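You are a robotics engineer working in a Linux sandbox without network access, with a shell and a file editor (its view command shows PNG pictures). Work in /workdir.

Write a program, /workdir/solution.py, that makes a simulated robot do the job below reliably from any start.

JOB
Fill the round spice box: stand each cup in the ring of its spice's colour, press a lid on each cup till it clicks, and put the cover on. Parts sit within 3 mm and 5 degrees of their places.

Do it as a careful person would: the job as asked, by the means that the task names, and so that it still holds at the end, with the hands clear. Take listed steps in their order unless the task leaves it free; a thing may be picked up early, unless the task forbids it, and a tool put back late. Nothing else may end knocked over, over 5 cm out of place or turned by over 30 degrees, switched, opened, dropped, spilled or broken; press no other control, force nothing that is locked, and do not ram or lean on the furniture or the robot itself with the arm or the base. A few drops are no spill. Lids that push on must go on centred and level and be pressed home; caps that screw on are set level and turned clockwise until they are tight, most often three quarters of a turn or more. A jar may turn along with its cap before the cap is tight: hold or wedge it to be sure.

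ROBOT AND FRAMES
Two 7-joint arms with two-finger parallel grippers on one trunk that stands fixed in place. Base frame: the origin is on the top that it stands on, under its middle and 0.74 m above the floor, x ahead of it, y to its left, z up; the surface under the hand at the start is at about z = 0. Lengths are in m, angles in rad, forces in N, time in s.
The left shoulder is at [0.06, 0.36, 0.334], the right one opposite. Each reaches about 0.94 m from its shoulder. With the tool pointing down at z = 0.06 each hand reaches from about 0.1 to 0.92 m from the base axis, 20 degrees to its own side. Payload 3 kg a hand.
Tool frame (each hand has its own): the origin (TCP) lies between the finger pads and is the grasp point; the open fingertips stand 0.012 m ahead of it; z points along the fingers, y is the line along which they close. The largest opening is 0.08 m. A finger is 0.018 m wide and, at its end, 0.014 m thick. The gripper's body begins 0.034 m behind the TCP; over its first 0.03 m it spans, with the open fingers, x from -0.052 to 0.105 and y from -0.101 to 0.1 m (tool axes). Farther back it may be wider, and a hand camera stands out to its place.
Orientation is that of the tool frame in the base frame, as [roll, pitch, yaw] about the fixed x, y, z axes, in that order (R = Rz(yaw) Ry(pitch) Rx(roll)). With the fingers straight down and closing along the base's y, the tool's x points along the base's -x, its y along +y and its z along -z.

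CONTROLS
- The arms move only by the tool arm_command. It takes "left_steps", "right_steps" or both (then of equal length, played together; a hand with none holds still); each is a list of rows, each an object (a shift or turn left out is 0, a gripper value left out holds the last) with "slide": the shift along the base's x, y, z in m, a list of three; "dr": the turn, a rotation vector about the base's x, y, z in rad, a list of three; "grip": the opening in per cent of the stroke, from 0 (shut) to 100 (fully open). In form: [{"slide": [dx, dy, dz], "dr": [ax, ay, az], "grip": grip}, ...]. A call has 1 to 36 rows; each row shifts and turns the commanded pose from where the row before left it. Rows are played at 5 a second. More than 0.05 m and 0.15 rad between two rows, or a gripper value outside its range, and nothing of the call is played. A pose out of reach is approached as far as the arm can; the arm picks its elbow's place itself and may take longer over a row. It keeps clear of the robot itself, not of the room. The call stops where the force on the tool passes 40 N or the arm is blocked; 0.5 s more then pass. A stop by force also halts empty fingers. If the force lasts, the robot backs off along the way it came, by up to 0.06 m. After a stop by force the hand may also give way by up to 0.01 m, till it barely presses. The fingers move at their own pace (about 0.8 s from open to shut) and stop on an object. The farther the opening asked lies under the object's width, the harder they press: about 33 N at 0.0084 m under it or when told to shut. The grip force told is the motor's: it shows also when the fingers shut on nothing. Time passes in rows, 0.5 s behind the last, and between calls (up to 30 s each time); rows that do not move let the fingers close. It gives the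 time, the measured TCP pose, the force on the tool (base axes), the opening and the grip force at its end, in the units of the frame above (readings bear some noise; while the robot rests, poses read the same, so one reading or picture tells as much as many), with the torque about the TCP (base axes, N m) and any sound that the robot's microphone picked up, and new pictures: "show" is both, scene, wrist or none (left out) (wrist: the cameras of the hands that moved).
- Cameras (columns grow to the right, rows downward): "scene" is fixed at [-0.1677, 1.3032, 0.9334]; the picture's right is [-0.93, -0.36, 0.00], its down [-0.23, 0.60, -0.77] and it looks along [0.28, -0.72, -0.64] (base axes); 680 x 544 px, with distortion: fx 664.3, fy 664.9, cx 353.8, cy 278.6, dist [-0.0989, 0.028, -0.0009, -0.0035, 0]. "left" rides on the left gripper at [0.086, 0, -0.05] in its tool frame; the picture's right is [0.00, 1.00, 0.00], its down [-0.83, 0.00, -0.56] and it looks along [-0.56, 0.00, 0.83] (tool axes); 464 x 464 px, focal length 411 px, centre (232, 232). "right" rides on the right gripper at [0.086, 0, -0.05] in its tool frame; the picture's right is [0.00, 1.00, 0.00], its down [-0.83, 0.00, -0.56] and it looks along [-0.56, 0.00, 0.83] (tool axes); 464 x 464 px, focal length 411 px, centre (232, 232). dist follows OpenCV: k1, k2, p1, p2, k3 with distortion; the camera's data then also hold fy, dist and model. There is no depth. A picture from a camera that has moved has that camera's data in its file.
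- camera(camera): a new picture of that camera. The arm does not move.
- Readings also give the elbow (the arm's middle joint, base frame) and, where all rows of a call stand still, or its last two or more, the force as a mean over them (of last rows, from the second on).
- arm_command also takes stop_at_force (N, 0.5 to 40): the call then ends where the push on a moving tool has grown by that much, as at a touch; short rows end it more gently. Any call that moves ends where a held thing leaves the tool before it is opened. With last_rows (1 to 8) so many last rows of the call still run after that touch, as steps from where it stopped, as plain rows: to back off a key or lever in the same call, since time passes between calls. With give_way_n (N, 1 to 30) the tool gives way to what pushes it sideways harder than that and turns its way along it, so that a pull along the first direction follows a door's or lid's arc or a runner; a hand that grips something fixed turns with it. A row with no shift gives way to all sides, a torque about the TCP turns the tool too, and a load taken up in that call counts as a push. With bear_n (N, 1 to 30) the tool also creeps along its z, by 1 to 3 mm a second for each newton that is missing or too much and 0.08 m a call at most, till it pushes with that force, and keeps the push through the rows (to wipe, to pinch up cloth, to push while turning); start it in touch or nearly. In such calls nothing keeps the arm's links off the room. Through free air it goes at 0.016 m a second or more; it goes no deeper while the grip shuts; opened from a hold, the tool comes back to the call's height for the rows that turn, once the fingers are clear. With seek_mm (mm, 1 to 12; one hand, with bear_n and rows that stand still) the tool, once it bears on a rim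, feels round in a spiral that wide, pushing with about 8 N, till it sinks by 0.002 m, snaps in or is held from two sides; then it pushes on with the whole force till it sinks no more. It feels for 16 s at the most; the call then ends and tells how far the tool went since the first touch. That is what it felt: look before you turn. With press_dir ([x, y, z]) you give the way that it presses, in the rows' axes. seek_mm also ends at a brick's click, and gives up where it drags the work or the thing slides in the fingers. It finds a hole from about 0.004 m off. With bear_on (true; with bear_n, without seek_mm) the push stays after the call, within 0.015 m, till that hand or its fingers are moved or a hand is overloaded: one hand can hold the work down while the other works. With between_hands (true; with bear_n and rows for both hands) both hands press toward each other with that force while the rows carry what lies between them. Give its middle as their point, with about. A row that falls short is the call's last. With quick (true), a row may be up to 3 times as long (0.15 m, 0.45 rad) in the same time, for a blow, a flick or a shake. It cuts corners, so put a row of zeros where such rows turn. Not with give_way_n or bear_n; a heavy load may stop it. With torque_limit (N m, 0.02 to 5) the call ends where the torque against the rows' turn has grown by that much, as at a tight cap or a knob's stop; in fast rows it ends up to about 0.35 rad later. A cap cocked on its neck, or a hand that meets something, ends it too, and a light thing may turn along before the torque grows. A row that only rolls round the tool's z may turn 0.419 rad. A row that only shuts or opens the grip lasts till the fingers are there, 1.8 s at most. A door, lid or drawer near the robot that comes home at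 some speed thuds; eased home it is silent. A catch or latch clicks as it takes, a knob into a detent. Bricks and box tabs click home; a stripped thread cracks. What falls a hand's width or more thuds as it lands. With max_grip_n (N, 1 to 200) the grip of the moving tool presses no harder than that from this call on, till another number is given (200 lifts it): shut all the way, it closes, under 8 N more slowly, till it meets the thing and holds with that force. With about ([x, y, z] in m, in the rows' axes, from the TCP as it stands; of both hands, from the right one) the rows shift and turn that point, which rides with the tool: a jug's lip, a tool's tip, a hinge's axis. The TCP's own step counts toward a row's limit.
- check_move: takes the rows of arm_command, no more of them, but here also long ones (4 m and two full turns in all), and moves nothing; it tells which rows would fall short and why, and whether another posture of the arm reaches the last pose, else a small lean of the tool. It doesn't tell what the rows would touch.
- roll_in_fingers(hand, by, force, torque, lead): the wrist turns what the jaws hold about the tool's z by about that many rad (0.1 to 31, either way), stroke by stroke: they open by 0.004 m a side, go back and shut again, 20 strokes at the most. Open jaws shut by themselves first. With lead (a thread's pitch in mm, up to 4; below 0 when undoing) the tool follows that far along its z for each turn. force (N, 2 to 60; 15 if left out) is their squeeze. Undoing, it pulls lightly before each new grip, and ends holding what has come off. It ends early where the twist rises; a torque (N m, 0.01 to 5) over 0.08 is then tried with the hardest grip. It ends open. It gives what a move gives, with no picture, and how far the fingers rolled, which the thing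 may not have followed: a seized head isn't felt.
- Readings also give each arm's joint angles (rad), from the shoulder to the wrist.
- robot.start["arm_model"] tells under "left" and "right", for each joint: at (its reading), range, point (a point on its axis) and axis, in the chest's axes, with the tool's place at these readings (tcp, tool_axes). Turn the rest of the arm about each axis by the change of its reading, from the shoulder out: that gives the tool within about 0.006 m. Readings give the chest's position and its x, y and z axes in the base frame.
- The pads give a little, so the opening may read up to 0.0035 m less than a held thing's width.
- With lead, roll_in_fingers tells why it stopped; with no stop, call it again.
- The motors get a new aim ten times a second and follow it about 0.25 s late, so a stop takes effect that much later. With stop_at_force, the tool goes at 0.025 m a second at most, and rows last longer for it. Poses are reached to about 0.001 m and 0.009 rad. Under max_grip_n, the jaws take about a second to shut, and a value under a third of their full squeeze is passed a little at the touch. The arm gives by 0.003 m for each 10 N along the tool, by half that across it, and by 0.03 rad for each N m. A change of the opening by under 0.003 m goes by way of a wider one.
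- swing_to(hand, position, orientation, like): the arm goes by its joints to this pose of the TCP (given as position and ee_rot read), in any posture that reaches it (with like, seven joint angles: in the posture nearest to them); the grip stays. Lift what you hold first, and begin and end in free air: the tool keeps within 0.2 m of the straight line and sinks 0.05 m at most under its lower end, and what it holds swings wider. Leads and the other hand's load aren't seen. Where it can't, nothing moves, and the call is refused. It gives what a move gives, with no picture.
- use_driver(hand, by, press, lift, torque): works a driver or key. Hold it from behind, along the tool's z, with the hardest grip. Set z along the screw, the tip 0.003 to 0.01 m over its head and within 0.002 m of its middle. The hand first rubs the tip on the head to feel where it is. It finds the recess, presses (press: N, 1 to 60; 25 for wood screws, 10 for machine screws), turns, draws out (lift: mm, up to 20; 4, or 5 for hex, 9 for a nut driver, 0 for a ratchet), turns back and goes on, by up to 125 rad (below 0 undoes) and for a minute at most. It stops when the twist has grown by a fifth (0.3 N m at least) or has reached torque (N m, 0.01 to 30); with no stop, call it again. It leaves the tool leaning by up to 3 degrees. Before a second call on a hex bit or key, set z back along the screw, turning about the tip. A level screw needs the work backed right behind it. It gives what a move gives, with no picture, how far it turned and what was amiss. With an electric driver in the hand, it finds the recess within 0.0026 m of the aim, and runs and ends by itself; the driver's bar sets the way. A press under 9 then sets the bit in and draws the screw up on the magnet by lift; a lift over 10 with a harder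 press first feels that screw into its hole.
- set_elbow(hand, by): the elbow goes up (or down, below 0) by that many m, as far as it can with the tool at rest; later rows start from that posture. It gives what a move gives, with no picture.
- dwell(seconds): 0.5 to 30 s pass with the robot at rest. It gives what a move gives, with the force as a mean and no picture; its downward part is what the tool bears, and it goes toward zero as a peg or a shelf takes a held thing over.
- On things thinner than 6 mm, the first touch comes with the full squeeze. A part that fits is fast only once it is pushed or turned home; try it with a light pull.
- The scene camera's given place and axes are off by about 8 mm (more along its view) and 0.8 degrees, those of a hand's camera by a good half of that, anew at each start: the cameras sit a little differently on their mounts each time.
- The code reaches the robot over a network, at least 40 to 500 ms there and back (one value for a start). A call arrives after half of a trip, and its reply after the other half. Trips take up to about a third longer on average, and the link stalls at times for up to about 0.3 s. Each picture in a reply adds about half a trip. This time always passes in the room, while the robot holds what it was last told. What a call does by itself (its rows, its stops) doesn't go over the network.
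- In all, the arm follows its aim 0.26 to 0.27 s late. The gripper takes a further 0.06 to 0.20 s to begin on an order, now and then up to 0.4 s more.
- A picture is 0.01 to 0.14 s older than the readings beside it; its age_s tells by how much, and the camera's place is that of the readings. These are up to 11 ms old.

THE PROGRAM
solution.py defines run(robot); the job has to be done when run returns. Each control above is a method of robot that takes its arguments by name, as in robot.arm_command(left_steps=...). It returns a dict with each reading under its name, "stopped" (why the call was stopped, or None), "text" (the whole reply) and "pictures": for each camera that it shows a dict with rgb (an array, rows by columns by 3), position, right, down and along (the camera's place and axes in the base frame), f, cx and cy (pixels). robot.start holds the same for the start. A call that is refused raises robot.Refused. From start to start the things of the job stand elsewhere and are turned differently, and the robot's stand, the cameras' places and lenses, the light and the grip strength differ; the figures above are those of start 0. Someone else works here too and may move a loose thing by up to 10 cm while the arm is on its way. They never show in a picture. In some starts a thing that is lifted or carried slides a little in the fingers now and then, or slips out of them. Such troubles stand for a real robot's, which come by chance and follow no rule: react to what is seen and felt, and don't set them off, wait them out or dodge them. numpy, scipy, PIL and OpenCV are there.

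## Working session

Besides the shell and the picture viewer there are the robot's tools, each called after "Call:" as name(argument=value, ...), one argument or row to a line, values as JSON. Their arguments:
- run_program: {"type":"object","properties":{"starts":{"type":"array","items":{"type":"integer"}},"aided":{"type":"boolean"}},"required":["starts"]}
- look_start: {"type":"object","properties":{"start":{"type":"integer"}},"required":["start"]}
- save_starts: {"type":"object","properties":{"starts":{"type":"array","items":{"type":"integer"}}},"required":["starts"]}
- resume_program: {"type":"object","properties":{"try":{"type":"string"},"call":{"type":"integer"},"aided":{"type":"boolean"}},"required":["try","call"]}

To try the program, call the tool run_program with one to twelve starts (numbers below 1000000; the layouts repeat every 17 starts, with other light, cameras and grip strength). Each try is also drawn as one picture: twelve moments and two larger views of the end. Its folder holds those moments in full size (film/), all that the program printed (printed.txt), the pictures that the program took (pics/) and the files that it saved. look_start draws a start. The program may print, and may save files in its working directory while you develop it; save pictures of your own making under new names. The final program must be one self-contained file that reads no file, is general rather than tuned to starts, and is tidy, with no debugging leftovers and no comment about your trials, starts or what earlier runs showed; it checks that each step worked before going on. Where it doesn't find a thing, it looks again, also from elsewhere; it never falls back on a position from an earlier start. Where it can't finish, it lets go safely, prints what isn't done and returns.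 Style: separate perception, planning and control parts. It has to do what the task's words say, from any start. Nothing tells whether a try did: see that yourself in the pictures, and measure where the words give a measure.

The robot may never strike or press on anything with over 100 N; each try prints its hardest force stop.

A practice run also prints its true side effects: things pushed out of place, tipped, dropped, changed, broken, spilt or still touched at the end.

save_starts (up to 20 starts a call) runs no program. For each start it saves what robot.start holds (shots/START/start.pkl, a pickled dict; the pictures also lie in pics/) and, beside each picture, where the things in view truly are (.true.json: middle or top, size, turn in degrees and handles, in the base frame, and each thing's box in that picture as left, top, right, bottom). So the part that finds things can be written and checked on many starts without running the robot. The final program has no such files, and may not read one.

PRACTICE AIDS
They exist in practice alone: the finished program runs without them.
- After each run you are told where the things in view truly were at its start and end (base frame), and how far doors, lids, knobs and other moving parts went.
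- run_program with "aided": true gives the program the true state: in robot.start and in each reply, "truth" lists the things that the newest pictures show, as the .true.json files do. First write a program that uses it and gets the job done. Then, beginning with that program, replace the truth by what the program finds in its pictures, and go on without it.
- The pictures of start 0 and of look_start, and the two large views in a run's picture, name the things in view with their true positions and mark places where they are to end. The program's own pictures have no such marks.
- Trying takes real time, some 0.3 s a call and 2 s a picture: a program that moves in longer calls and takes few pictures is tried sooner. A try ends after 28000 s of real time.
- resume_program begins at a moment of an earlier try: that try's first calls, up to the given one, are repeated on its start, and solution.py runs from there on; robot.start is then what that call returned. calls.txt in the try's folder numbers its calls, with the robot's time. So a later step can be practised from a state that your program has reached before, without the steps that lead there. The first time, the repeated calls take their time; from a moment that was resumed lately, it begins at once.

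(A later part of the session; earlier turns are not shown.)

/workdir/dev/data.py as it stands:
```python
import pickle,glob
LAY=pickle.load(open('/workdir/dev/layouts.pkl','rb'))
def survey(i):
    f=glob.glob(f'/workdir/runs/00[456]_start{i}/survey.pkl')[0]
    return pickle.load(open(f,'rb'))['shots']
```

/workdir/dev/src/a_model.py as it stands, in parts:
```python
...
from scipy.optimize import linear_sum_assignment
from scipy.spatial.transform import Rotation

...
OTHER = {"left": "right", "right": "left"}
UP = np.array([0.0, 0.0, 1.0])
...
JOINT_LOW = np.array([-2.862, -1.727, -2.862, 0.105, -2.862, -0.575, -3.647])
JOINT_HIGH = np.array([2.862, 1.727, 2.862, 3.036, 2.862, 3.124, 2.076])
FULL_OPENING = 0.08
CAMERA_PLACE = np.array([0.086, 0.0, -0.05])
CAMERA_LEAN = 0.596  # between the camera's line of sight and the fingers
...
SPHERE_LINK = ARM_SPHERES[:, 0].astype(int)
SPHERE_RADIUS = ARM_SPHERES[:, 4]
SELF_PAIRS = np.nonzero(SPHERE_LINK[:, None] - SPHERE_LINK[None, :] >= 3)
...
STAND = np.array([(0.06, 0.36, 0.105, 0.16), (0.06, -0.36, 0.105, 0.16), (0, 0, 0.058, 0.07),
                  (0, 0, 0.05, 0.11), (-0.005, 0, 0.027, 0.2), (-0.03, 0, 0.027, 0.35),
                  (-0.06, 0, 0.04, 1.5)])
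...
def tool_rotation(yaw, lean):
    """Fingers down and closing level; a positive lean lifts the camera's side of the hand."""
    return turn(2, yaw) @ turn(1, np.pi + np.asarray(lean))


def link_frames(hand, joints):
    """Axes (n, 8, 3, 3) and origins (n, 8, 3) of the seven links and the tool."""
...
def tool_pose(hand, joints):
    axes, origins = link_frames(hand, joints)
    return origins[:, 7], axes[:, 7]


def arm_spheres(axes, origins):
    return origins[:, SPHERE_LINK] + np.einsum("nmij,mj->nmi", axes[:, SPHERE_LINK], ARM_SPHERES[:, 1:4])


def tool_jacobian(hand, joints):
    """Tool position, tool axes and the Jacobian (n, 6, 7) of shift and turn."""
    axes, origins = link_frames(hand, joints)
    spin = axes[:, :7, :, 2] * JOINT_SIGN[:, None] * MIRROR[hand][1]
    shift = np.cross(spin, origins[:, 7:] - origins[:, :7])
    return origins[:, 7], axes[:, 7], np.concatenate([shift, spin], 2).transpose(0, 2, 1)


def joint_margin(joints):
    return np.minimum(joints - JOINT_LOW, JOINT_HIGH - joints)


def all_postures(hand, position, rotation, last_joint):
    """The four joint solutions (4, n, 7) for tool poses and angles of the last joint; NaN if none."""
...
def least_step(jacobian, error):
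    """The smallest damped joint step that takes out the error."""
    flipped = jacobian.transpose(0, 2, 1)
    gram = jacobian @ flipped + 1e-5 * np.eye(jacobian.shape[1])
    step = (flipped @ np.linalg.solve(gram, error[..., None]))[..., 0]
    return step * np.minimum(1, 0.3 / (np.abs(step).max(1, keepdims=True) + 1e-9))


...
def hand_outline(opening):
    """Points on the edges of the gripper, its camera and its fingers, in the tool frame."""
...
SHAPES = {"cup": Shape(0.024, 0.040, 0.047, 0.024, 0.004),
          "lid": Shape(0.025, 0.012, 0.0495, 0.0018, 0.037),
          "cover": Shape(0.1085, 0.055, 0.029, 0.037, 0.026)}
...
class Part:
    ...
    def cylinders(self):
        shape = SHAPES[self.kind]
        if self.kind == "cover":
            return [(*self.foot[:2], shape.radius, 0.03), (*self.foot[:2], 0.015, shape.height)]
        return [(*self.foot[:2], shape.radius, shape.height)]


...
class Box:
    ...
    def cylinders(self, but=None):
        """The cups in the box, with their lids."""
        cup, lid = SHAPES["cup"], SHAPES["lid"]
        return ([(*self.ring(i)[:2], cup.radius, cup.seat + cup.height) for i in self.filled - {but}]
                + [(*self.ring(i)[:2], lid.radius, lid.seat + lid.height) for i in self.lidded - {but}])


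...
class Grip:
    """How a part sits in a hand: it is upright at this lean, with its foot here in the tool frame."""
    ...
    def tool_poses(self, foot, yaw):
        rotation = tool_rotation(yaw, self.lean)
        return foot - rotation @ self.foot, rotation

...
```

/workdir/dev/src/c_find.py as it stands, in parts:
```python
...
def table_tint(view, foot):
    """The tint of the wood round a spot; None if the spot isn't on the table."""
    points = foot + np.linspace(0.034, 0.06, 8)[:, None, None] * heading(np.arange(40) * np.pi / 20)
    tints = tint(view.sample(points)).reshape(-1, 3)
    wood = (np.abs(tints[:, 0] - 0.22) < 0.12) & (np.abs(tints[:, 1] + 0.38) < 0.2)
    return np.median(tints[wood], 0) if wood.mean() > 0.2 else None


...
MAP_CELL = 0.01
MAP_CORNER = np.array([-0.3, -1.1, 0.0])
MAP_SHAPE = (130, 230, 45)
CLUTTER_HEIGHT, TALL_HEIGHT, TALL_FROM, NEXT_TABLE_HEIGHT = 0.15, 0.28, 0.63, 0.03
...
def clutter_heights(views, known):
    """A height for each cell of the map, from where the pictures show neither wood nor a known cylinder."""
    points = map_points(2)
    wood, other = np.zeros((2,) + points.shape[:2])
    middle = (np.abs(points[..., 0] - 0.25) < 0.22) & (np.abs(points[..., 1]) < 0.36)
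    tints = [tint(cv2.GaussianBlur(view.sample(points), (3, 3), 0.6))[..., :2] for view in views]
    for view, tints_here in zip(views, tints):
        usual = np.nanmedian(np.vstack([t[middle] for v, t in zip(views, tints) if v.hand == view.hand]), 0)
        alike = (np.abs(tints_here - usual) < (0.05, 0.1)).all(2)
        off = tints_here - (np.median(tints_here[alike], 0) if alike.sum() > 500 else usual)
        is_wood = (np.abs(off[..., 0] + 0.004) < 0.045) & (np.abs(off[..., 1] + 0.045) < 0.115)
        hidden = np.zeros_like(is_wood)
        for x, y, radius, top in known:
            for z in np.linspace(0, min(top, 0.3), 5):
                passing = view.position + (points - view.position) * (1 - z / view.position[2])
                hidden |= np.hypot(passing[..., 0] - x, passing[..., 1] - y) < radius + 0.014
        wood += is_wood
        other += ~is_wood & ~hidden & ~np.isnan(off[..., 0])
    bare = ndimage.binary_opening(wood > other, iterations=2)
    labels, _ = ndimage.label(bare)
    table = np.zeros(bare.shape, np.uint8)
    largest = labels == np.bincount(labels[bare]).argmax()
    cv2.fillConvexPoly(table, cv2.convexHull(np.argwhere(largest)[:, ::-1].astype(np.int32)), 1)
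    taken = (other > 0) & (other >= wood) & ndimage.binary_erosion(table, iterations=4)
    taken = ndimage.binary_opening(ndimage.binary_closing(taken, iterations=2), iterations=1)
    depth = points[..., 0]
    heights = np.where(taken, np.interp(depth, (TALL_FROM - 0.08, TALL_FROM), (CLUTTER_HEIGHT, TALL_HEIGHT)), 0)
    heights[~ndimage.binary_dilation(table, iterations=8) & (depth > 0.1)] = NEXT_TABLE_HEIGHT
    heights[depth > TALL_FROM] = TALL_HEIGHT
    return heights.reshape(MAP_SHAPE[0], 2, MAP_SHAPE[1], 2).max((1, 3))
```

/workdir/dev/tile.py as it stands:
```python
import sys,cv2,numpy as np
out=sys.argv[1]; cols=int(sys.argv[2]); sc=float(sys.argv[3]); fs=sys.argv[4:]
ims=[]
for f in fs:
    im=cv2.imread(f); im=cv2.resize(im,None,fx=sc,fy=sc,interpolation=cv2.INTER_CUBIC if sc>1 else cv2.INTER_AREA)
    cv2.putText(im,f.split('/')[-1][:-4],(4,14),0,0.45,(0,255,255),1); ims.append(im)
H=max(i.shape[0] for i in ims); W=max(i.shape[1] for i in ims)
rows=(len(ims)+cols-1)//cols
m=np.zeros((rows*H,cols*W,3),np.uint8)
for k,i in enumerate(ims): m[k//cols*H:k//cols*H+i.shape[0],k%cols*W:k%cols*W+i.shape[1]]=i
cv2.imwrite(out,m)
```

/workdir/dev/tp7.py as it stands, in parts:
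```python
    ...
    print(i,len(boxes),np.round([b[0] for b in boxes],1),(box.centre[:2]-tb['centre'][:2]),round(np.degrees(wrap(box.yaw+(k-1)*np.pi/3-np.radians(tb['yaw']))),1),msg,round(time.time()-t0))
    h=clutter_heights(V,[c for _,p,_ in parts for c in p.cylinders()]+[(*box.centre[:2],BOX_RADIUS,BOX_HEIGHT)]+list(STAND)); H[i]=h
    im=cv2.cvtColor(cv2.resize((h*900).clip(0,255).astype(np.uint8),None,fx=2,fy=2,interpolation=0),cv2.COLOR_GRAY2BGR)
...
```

View /workdir/dev/b.png

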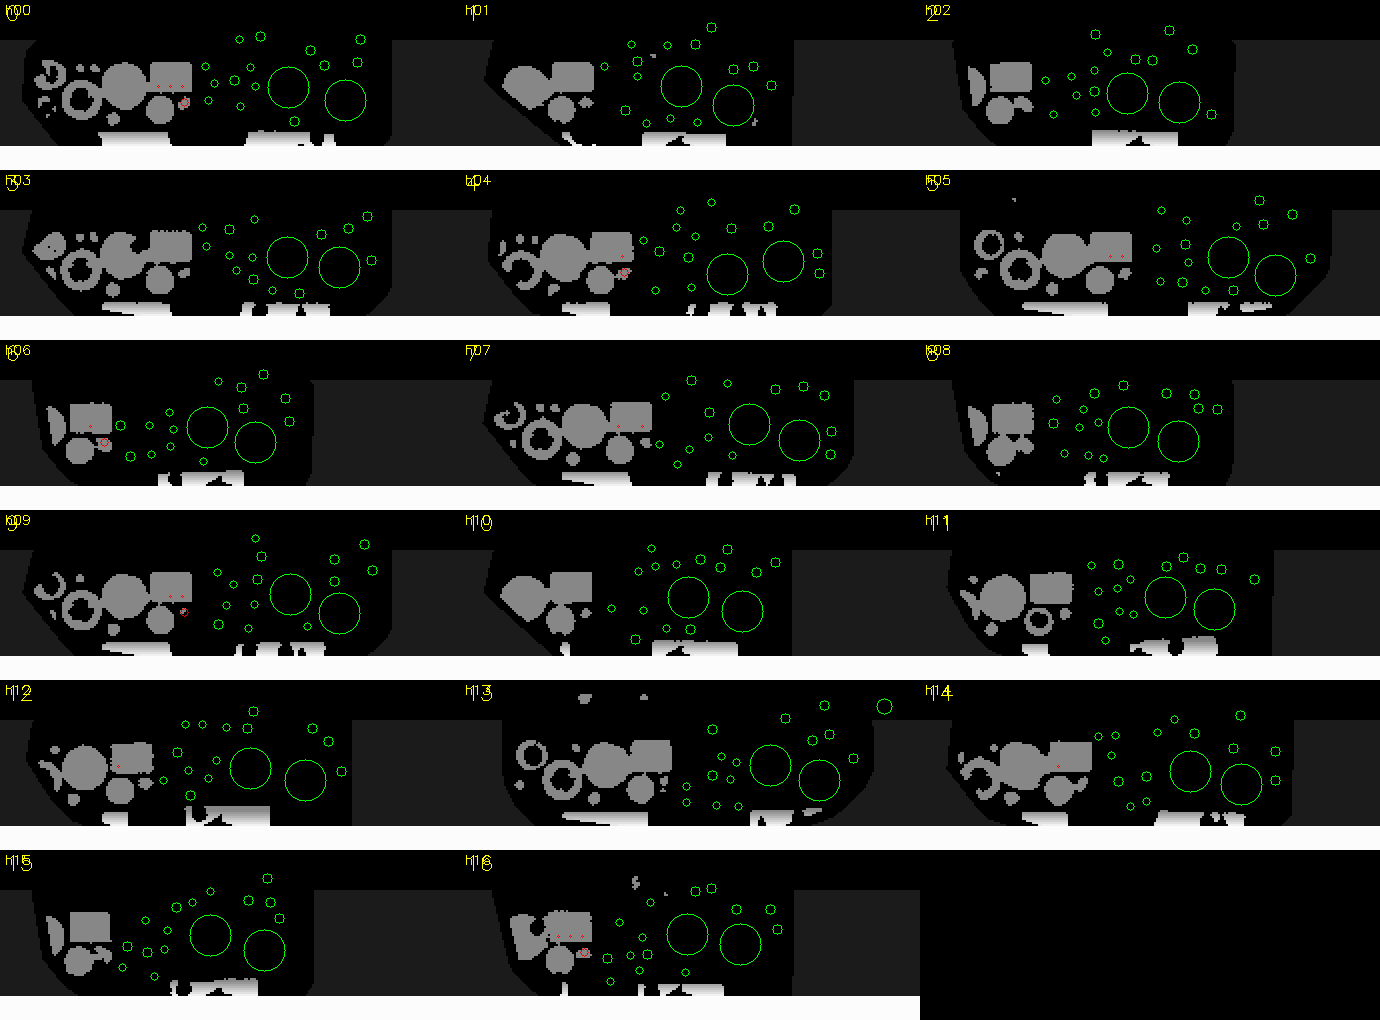

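```bash
cd /workdir; python3 - <<'EOF'
s=open('/workdir/dev/src/c_find.py').read()
s=s.replace('''    return np.median(tints[wood], 0) if wood.mean() > 0.2 else None''','''    seen = ~np.isnan(tints[:, 0])
    return np.median(tints[wood], 0) if wood.mean() > max(0.2, 0.5 * seen.mean()) else None''')
a=s.index("    taken = (other > 0) & (other >= wood)"); 
s=s[:a]+'''    nearest_seen = ndimage.distance_transform_edt(shown == 0, return_distances=False, return_indices=True)
    taken = ((other > 0) & (other >= wood))[tuple(nearest_seen)] & ndimage.binary_erosion(table, iterations=4)
    taken = ndimage.binary_opening(ndimage.binary_closing(taken, iterations=2), iterations=2)
    depth, beyond = points[..., 0], ndimage.distance_transform_edt(table == 0) * MAP_CELL / 2
    heights = np.where(taken, np.interp(depth, (TALL_FROM - 0.08, TALL_FROM), (CLUTTER_HEIGHT, TALL_HEIGHT)), 0)
    heights[(beyond > 0.04) & (depth > 0.1)] = NEXT_TABLE_HEIGHT
    heights[(beyond > 0.2) & (depth > 0.1)] = CLUTTER_HEIGHT
    heights[depth > TALL_FROM] = TALL_HEIGHT
    return heights.reshape(MAP_SHAPE[0], 2, MAP_SHAPE[1], 2).max((1, 3))
'''
s=s.replace("wood, other = np.zeros((2,)","wood, other, shown = np.zeros((3,)")
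s=s.replace("        wood += is_wood\n","        shown += ~np.isnan(off[..., 0])\n        wood += is_wood\n")
open('/workdir/dev/src/c_find.py','w').write(s)
s=open('/workdir/dev/tp7.py').read()
s=s.replace("    h=clutter_heights(V,[c for _,p,_ in parts","    parts.sort(key=lambda q:-q[0]*q[2]); parts=[q for n,q in enumerate(parts) if sum(r[1].name==q[1].name for r in parts[:n])<(7 if q[1].kind=='lid' else 1)]\n    h=clutter_heights(V,[c for _,p,_ in parts")
open('/workdir/dev/tp7.py','w').write(s)
EOF
cat > dev/src/e_plan.py <<'EOF'


# ======================================================================================
# Planning
# ======================================================================================

LIFT = 0.075          # from a grasp or a seat up to where the hand looks and travels
LOOSE_HEIGHT = 0.055  # nothing that may be moved about is taller
TRAVEL_MARGIN = 0.018
CARRY_TILT = 0.12
LEANS = (0.0, 0.15, -0.15, 0.3, -0.3, 0.45, -0.45, 0.6, -0.55, 0.75, 0.86)
LAST_JOINT_STEPS = np.linspace(JOINT_LOW[6] + 0.06, JOINT_HIGH[6] - 0.06, 45)
RELEASE_GAP = 0.0055


def cylinder_distance(points, cylinders):
    """From each point to the nearest upright cylinder (x, y, radius, top); below 0 inside."""
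    least = np.full(points.shape[:-1], np.inf)
    for x, y, radius, top in cylinders:
        out, over = np.hypot(points[..., 0] - x, points[..., 1] - y) - radius, points[..., 2] - top
        least = np.minimum(least, np.where((out > 0) & (over > 0), np.hypot(out, over), np.maximum(out, over)))
    return least


def placed(points, position, rotation):
    return position[:, None] + points @ rotation.transpose(0, 2, 1)


def standard_grip(hand, kind, lean, offset=0.0):
    """The usual hold on a part, with the fingers off its middle by so much towards the camera's side."""
    fingertip = 0.012 * np.cos(lean) + 0.009 * abs(np.sin(lean))
    grasp = np.array([-offset, 0, SHAPES[kind].grip_height + fingertip])
    return Grip(hand, kind, lean, -grasp @ tool_rotation(0, lean))


def posture_cost(joints):
    """Low for an arm with its elbow up, well bent and far from its joints' ends."""
    return (8 * (np.clip(0.4 - joint_margin(joints), 0, None) ** 2).sum(-1)
            + 0.12 * (joints[..., [2, 4]] ** 2).sum(-1) + 3 * np.clip(1.0 - joints[..., 3], 0, None) ** 2)


def travel_cost(start, goal):
    return 0.12 * np.linalg.norm(goal - start, axis=-1)


@dataclass
class Stance:
    """A way to bring a grip down on a spot: the arm's joints above it and at it."""
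    grip: Grip
    yaw: float
    high: np.ndarray
    low: np.ndarray
    cost: float


class Planner:
    """Finds postures and paths that keep clear of the robot, the clutter and the parts."""

    def __init__(self):
        self.random = np.random.default_rng(0)
        self.set_clutter(np.full(MAP_SHAPE[:2], TALL_HEIGHT))

    def set_clutter(self, heights):
        solid = heights[..., None] > np.arange(MAP_SHAPE[2]) * MAP_CELL
        self.clutter = (ndimage.distance_transform_edt(~solid) - ndimage.distance_transform_edt(solid)) * MAP_CELL

    def fixed_distance(self, points):
        cells = np.moveaxis((points - MAP_CORNER) / MAP_CELL, -1, 0)
        return np.minimum(ndimage.map_coordinates(self.clutter, cells, order=1, mode="nearest"),
                          cylinder_distance(points, STAND))

    def arm_clearance(self, hand, joints, other_arm):
        """The least distance of the arm from itself, the other arm and the room; the hand counts for the first two."""
        spheres = arm_spheres(*link_frames(hand, joints))
        a, b = SELF_PAIRS
        own = np.linalg.norm(spheres[:, a] - spheres[:, b], axis=2) - SPHERE_RADIUS[a] - SPHERE_RADIUS[b]
        others = arm_spheres(*link_frames(OTHER[hand], other_arm))[0]
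        apart = cdist(spheres.reshape(-1, 3), others) - SPHERE_RADIUS
        apart = apart.min(1).reshape(len(spheres), -1) - SPHERE_RADIUS - 0.015
        links = (SPHERE_LINK >= 2) & (SPHERE_LINK < 7)
        centres = spheres[:, links]
        room = np.minimum.reduce([self.fixed_distance(centres), centres[..., 2] - LOOSE_HEIGHT, centres[..., 0] + 0.33])
        return np.minimum.reduce([own.min(1), apart.min(1), (room - SPHERE_RADIUS[links]).min(1)])

    def travel_clearance(self, hand, joints, other_arm, grip):
        """The same with the hand and its load, which must pass over all loose things."""
        outline = hand_outline(FULL_OPENING) if grip is None else np.vstack([hand_outline(0.05), grip.outline()])
        points = placed(outline, *tool_pose(hand, joints))
        room = np.minimum(self.fixed_distance(points), points[..., 2] - LOOSE_HEIGHT)
        return np.minimum(room.min(1), self.arm_clearance(hand, joints, other_arm))

    # ---- where the arm stands to grasp, to set down and to look

    def postures(self, hand, position, rotation, margin):
        """All joint solutions (4, poses, steps, 7) over the last joint's range; NaN where there is none."""
        count, steps = len(position), len(LAST_JOINT_STEPS)
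        joints = all_postures(hand, position.repeat(steps, 0), rotation.repeat(steps, 0), np.tile(LAST_JOINT_STEPS, count))
        joints[~(joint_margin(joints).min(2) > margin)] = np.nan
        return joints.reshape(4, count, steps, 7)

    def stances(self, grip, foot, yaws, cylinders, opening, other_arm, margin, keep=14):
        """The best stances that bring the grip down on a spot between these cylinders."""
        low, rotation = grip.tool_poses(foot, yaws)
        way = [low, low + 0.45 * LIFT * UP + 0.2 * hover_shift(rotation), low + LIFT * UP + hover_shift(rotation)]
        near = [c for c in cylinders if np.hypot(c[0] - foot[0], c[1] - foot[1]) < c[2] + 0.2]
        gap = np.inf
        for position in way:
            points = placed(hand_outline(opening), position, rotation)
            distance = np.minimum(self.fixed_distance(points), cylinder_distance(points, near))
            gap = np.minimum(gap, np.where(points[..., 2].min(1) > 0.001, distance.min(1), -1))
        fits = np.nonzero(gap > 0.0005)[0]
        if not len(fits):
            return []
        lows, highs = (self.postures(grip.hand, position[fits], rotation[fits], margin) for position in (way[0], way[2]))
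        branch, pose, step = np.nonzero(np.abs(lows - highs).max(3) < 0.6)
        lows, highs, pose = lows[branch, pose, step], highs[branch, pose, step], fits[pose]
        cost = (posture_cost(lows) + posture_cost(highs)) / 2 + 40 * np.clip(0.015 - gap[pose], 0, None)
        order = np.argsort(cost)[:500]
        if not len(order):
            return []
        clear = np.minimum(*(self.arm_clearance(grip.hand, joints[order], other_arm) for joints in (lows, highs)))
        cost[order] += 40 * np.clip(0.015 - clear, 0, None)
        chosen = []
        for i in sorted(order[clear > 0.001], key=cost.__getitem__):
            if len(chosen) < keep and all(np.abs(highs[i] - stance.high).max() > 0.35 for stance in chosen):
                chosen.append(Stance(grip, yaws[pose[i]], highs[i], lows[i], cost[i]))
        return chosen

    def viewpoints(self, hand, target, distance, slant, yaws, start, other_arm):
        """Postures, best first, from which the camera looks at a point, by so much off the vertical."""
        rotation = tool_rotation(yaws, CAMERA_LEAN - slant)
        sight = rotation @ np.array([-np.sin(CAMERA_LEAN), 0, np.cos(CAMERA_LEAN)])
        joints = self.postures(hand, target - distance * sight - rotation @ CAMERA_PLACE, rotation, 0.08).reshape(-1, 7)
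        joints = joints[~np.isnan(joints[:, 0])]
        joints = joints[np.argsort(posture_cost(joints) + travel_cost(start, joints))[:300]]
        chosen = []
        for posture in joints[self.travel_clearance(hand, joints, other_arm, None) > TRAVEL_MARGIN] if len(joints) else []:
            if all(np.abs(posture - earlier).max() > 0.5 for earlier in chosen):
                chosen.append(posture)
        return chosen[:4]

    # ---- how it gets there

    def route(self, hand, start, goal, other_arm, grip=None, tries=150):
        """Postures between which the arm can swing by its joints, a load kept upright; None if none are found."""
        return Route(self, hand, start, goal, other_arm, grip).search(tries)


def hover_shift(rotation):
    """A leaning hand comes in partly along its fingers, so that its camera sees the spot."""
    return -0.7 * LIFT * rotation[..., 2] * np.array([1, 1, 0])


class Route:
    """A search for one path: straight if it can be, else by two trees that grow together."""

    def __init__(self, planner, hand, start, goal, other_arm, grip):
        self.planner, self.hand, self.other_arm, self.grip = planner, hand, other_arm, grip
        self.ends = np.array([start, goal])
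        self.end_clearance = planner.travel_clearance(hand, self.ends, other_arm, grip)
        heights, rotations = tool_pose(hand, self.ends)
        self.floor = heights[:, 2].min() + 0.005
        self.most_tilt = CARRY_TILT + (self.tilt(rotations).max() if grip else 0)

    def tilt(self, rotation):
        return np.arccos(np.clip((rotation @ self.grip.axis)[:, 2], -1, 1))

    def allowed(self, joints):
        """The margin grows from what the two ends have to the full one."""
        away = np.linalg.norm(joints[:, None] - self.ends, axis=2)
        needed = np.minimum((self.end_clearance - 0.002 + 0.02 * away).min(1), TRAVEL_MARGIN)
        good = self.planner.travel_clearance(self.hand, joints, self.other_arm, self.grip) >= needed
        good &= joint_margin(joints).min(1) > min(0.03, joint_margin(self.ends).min() - 1e-6)
        return good & (self.tilt(tool_pose(self.hand, joints)[1]) <= self.most_tilt) if self.grip else good

    def line(self, a, b, step):
        return np.linspace(a, b, int(np.abs(b - a).max() / step) + 3)

    def levelled(self, joints):
        """The nearest postures with the load upright and the hand no lower than at the ends."""
        for _ in range(8):
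            position, rotation, jacobian = tool_jacobian(self.hand, joints)
            error = np.clip(self.floor - position[:, 2:], 0, None)
            if self.grip:
                error = np.c_[error, np.cross(rotation @ self.grip.axis, UP)[:, :2]]
            joints = np.clip(joints + least_step(jacobian[:, 2:2 + error.shape[1]], error), JOINT_LOW + 0.04, JOINT_HIGH - 0.04)
        return joints

    def advance(self, a, b):
        """The postures that can be passed on the levelled way from a to b, and whether they get there."""
        way = self.line(a, b, 0.05)
        way[1:-1] = self.levelled(way[1:-1])
        good = self.allowed(way[1:]) & (np.abs(np.diff(way, axis=0)).max(1) < 0.15)
        return way[1:1 + np.cumprod(good).sum()], good.all()

    def can_swing(self, a, b):
        way = self.line(a, b, 0.03)
        position = tool_pose(self.hand, way)[0]
        straight = np.linspace(position[0], position[-1], len(way))
        return (np.linalg.norm(position - straight, axis=1).max() < 0.12
                and position[:, 2].min() > position[[0, -1], 2].min() - 0.03 and self.allowed(way).all())

    def shortened(self, way):
        swings, at = [], 0
        while at < len(way) - 1:
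            reach = len(way) - 1 - at
            while reach > 1 and not self.can_swing(way[at], way[at + reach]):
                reach = int(reach * 0.75)
            at += reach
            swings.append(way[at])
        return swings

    def search(self, tries):
        start, goal = self.ends
        way, arrived = self.advance(start, goal)
        if arrived:
            return self.shortened([start, *way])
        trees = [[[start]], [[goal]]]  # each a list of ways from its root
        random = self.planner.random
        for attempt in range(tries):
            middle = start + random.uniform(-0.1, 1.1) * (goal - start)
            aim = self.levelled(np.clip(middle + random.normal(0, 0.25 + attempt / 120, (1, 7)), JOINT_LOW, JOINT_HIGH))[0]
            grown = []
            for tree in trees[::1 if attempt % 2 else -1]:
                branch = min(tree, key=lambda known: np.linalg.norm(known[-1] - aim))
                way, arrived = self.advance(branch[-1], aim)
                if len(way) < 2:
                    break
                tree += [[*branch, *way[:count]] for count in (*range(6, len(way), 6), len(way))]
                grown.append(tree[-1])
                aim = way[-1]
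            if len(grown) == 2 and arrived:
                there, back = grown[::1 if attempt % 2 else -1]
                return self.shortened(there + back[-2::-1])
        return None
EOF
sed -i 's/^from scipy.spatial.transform import Rotation/from scipy.spatial.distance import cdist\nfrom scipy.spatial.transform import Rotation/' dev/src/a_model.py
export OMP_NUM_THREADS=1 OPENBLAS_NUM_THREADS=1; python3 dev/tp7.py 0 > /tmp/o0 2>&1 & python3 dev/tp7.py 1 > /tmp/o1 2>&1; wait; cat /tmp/o0 /tmp/o1; python3 dev/tile.py dev/b.png 3 1 dev/h??.png
cat > dev/tq.py <<'EOF'
import sys,time,pickle; sys.path.insert(0,'dev')
for f in ('a_model','b_see','c_find','e_plan'): exec(open(f'dev/src/{f}.py').read())
np.set_printoptions(precision=3,suppress=True,linewidth=200)
Q=np.array(pickle.load(open('runs/010_start13/Q.pkl','rb')))
sp=arm_spheres(*link_frames('left',Q)); a,b=SELF_PAIRS; print(len(a))
own=np.linalg.norm(sp[:,a]-sp[:,b],axis=2)-SPHERE_RADIUS[a]-SPHERE_RADIUS[b]
links=(SPHERE_LINK>=2)&(SPHERE_LINK<7)
for q,o,s in zip(Q,own,sp):
    k=o.argmin(); pts=placed(hand_outline(0.08),*tool_pose('left',q))
    print(q,round(o[k],3),(a[k],SPHERE_LINK[a[k]]),(b[k],SPHERE_LINK[b[k]]),np.round((cylinder_distance(s[links],STAND)-SPHERE_RADIUS[links]).min(),3),np.round(cylinder_distance(pts,STAND).min(),3))
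EOF
python3 dev/tq.py
```

```text
0 3 [3.8 3.6 2.4] [ 0.004 -0.003] 0.0 [] 17
2 3 [3.9 4.1 3.9] [-0.001  0.001] 0.5 [] 14
4 2 [3.7 3.2] [-0.002  0.005] 2.0 [] 14
6 3 [4.1 3.6 3.7] [-0.003  0.001] -0.5 [] 14
8 3 [3.8 3.6 3.5] [-0.002  0.003] 0.0 [] 14
10 3 [2.6 3.2 3.6] [-0.006  0.003] 0.0 [] 16
12 2 [4.4 4.4] [-0.004  0.001] -0.5 [] 14
14 3 [2.7 3.5 3.3] [0.    0.003] 0.0 [('FP', 'cinnamon cup', 0.43, 1, array([ 0.241, -0.801,  0.   ]))] 17
16 3 [2.7 3.  3.4] [0.    0.002] 1.0 [] 14
1 3 [3.6 2.3 3.2] [-0.001 -0.001] 2.0 [] 17
3 4 [4.2 3.8 4.  3.8] [-0.001 -0.   ] 0.0 [('FP', 'salt cup', 0.44, 1, array([0.061, 0.448, 0.   ]))] 15
5 5 [4.  3.8 3.7 0.7 3.8] [-0.008 -0.   ] 0.0 [('FP', 'coriander cup', 0.48, 1, array([ 0.253, -0.516,  0.   ]))] 14
7 5 [2.2 3.4 3.  3.  3.2] [ 0.007 -0.   ] 1.0 [] 14
9 5 [2.6 3.2 3.5 3.5 3. ] [ 0.002 -0.002] 2.0 [('FP', 'coriander cup', 0.42, 1, array([ 0.261, -0.614,  0.   ]))] 15
11 3 [4.1 3.8 3.2] [-0.004  0.005] -1.5 [('FP', 'coriander cup', 0.72, 1, array([ 0.449, -0.498,  0.   ])), ('FP', 'coriander cup', 0.71, 1, array([ 0.439, -0.521,  0.   ]))] 16
13 5 [3.7 3.2 3.8 0.6 3.7] [ 0.005 -0.005] 2.5 [('FP', 'cinnamon cup', 0.43, 1, array([ 0.251, -0.585,  0.   ]))] 15
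15 3 [3.8 3.2 3.3] [-0.     0.006] 0.5 [] 18
525
[-1.998 -0.96   1.536  3.035  1.464  0.965 -0.867] 0.014 (np.int64(30), np.int64(7)) (np.int64(23), np.int64(4)) 0.123 0.043
[-1.986 -1.719  1.237  3.035  1.253  1.756 -0.89 ] 0.013 (np.int64(30), np.int64(7)) (np.int64(23), np.int64(4)) 0.119 0.099
[-1.674 -1.571  0.565  3.035  0.571  1.66  -0.614] -0.002 (np.int64(31), np.int64(7)) (np.int64(6), np.int64(1)) 0.058 0.149
[ 1.194  1.721 -1.424  3.032  1.412  1.958 -0.923] 0.013 (np.int64(30), np.int64(7)) (np.int64(23), np.int64(4)) 0.088 0.015
[-2.037 -0.33   1.222  3.035  0.375  1.1   -0.295] 0.016 (np.int64(31), np.int64(7)) (np.int64(3), np.int64(0)) 0.07 0.007
[-0.99  -0.586 -0.016  3.011 -0.007  1.515  0.007] 0.024 (np.int64(31), np.int64(7)) (np.int64(1), np.int64(0)) 0.13 0.033
[-2.009 -1.038  1.56   3.035  1.501  1.04  -0.88 ] 0.014 (np.int64(30), np.int64(7)) (np.int64(23), np.int64(4)) 0.122 0.043
[ 1.134  1.025 -1.587  3.032  1.485  1.03  -0.878] 0.014 (np.int64(30), np.int64(7)) (np.int64(23), np.int64(4)) 0.123 0.044
[-1.932 -1.721  1.749  3.03   1.354  2.019 -0.937] 0.012 (np.int64(31), np.int64(7)) (np.int64(3), np.int64(0)) 0.075 0.02
[-1.932 -1.719  1.749  3.033  1.36   2.018 -0.939] 0.011 (np.int64(31), np.int64(7)) (np.int64(3), np.int64(0)) 0.074 0.019
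[-1.99  -1.723  1.237  3.033  1.253  1.759 -0.885] 0.013 (np.int64(30), np.int64(7)) (np.int64(23), np.int64(4)) 0.118 0.1
[-1.993 -1.721  1.246  3.03   1.258  1.758 -0.888] 0.013 (np.int64(30), np.int64(7)) (np.int64(23), np.int64(4)) 0.118 0.099
[-1.278 -0.061  0.286  2.978  0.021  1.122 -0.014] 0.029 (np.int64(31), np.int64(7)) (np.int64(3), np.int64(0)) 0.078 0.009
[-0.611 -0.061 -0.407  2.979 -0.033  1.119  0.023] 0.029 (np.int64(31), np.int64(7)) (np.int64(3), np.int64(0)) 0.078 0.008
```

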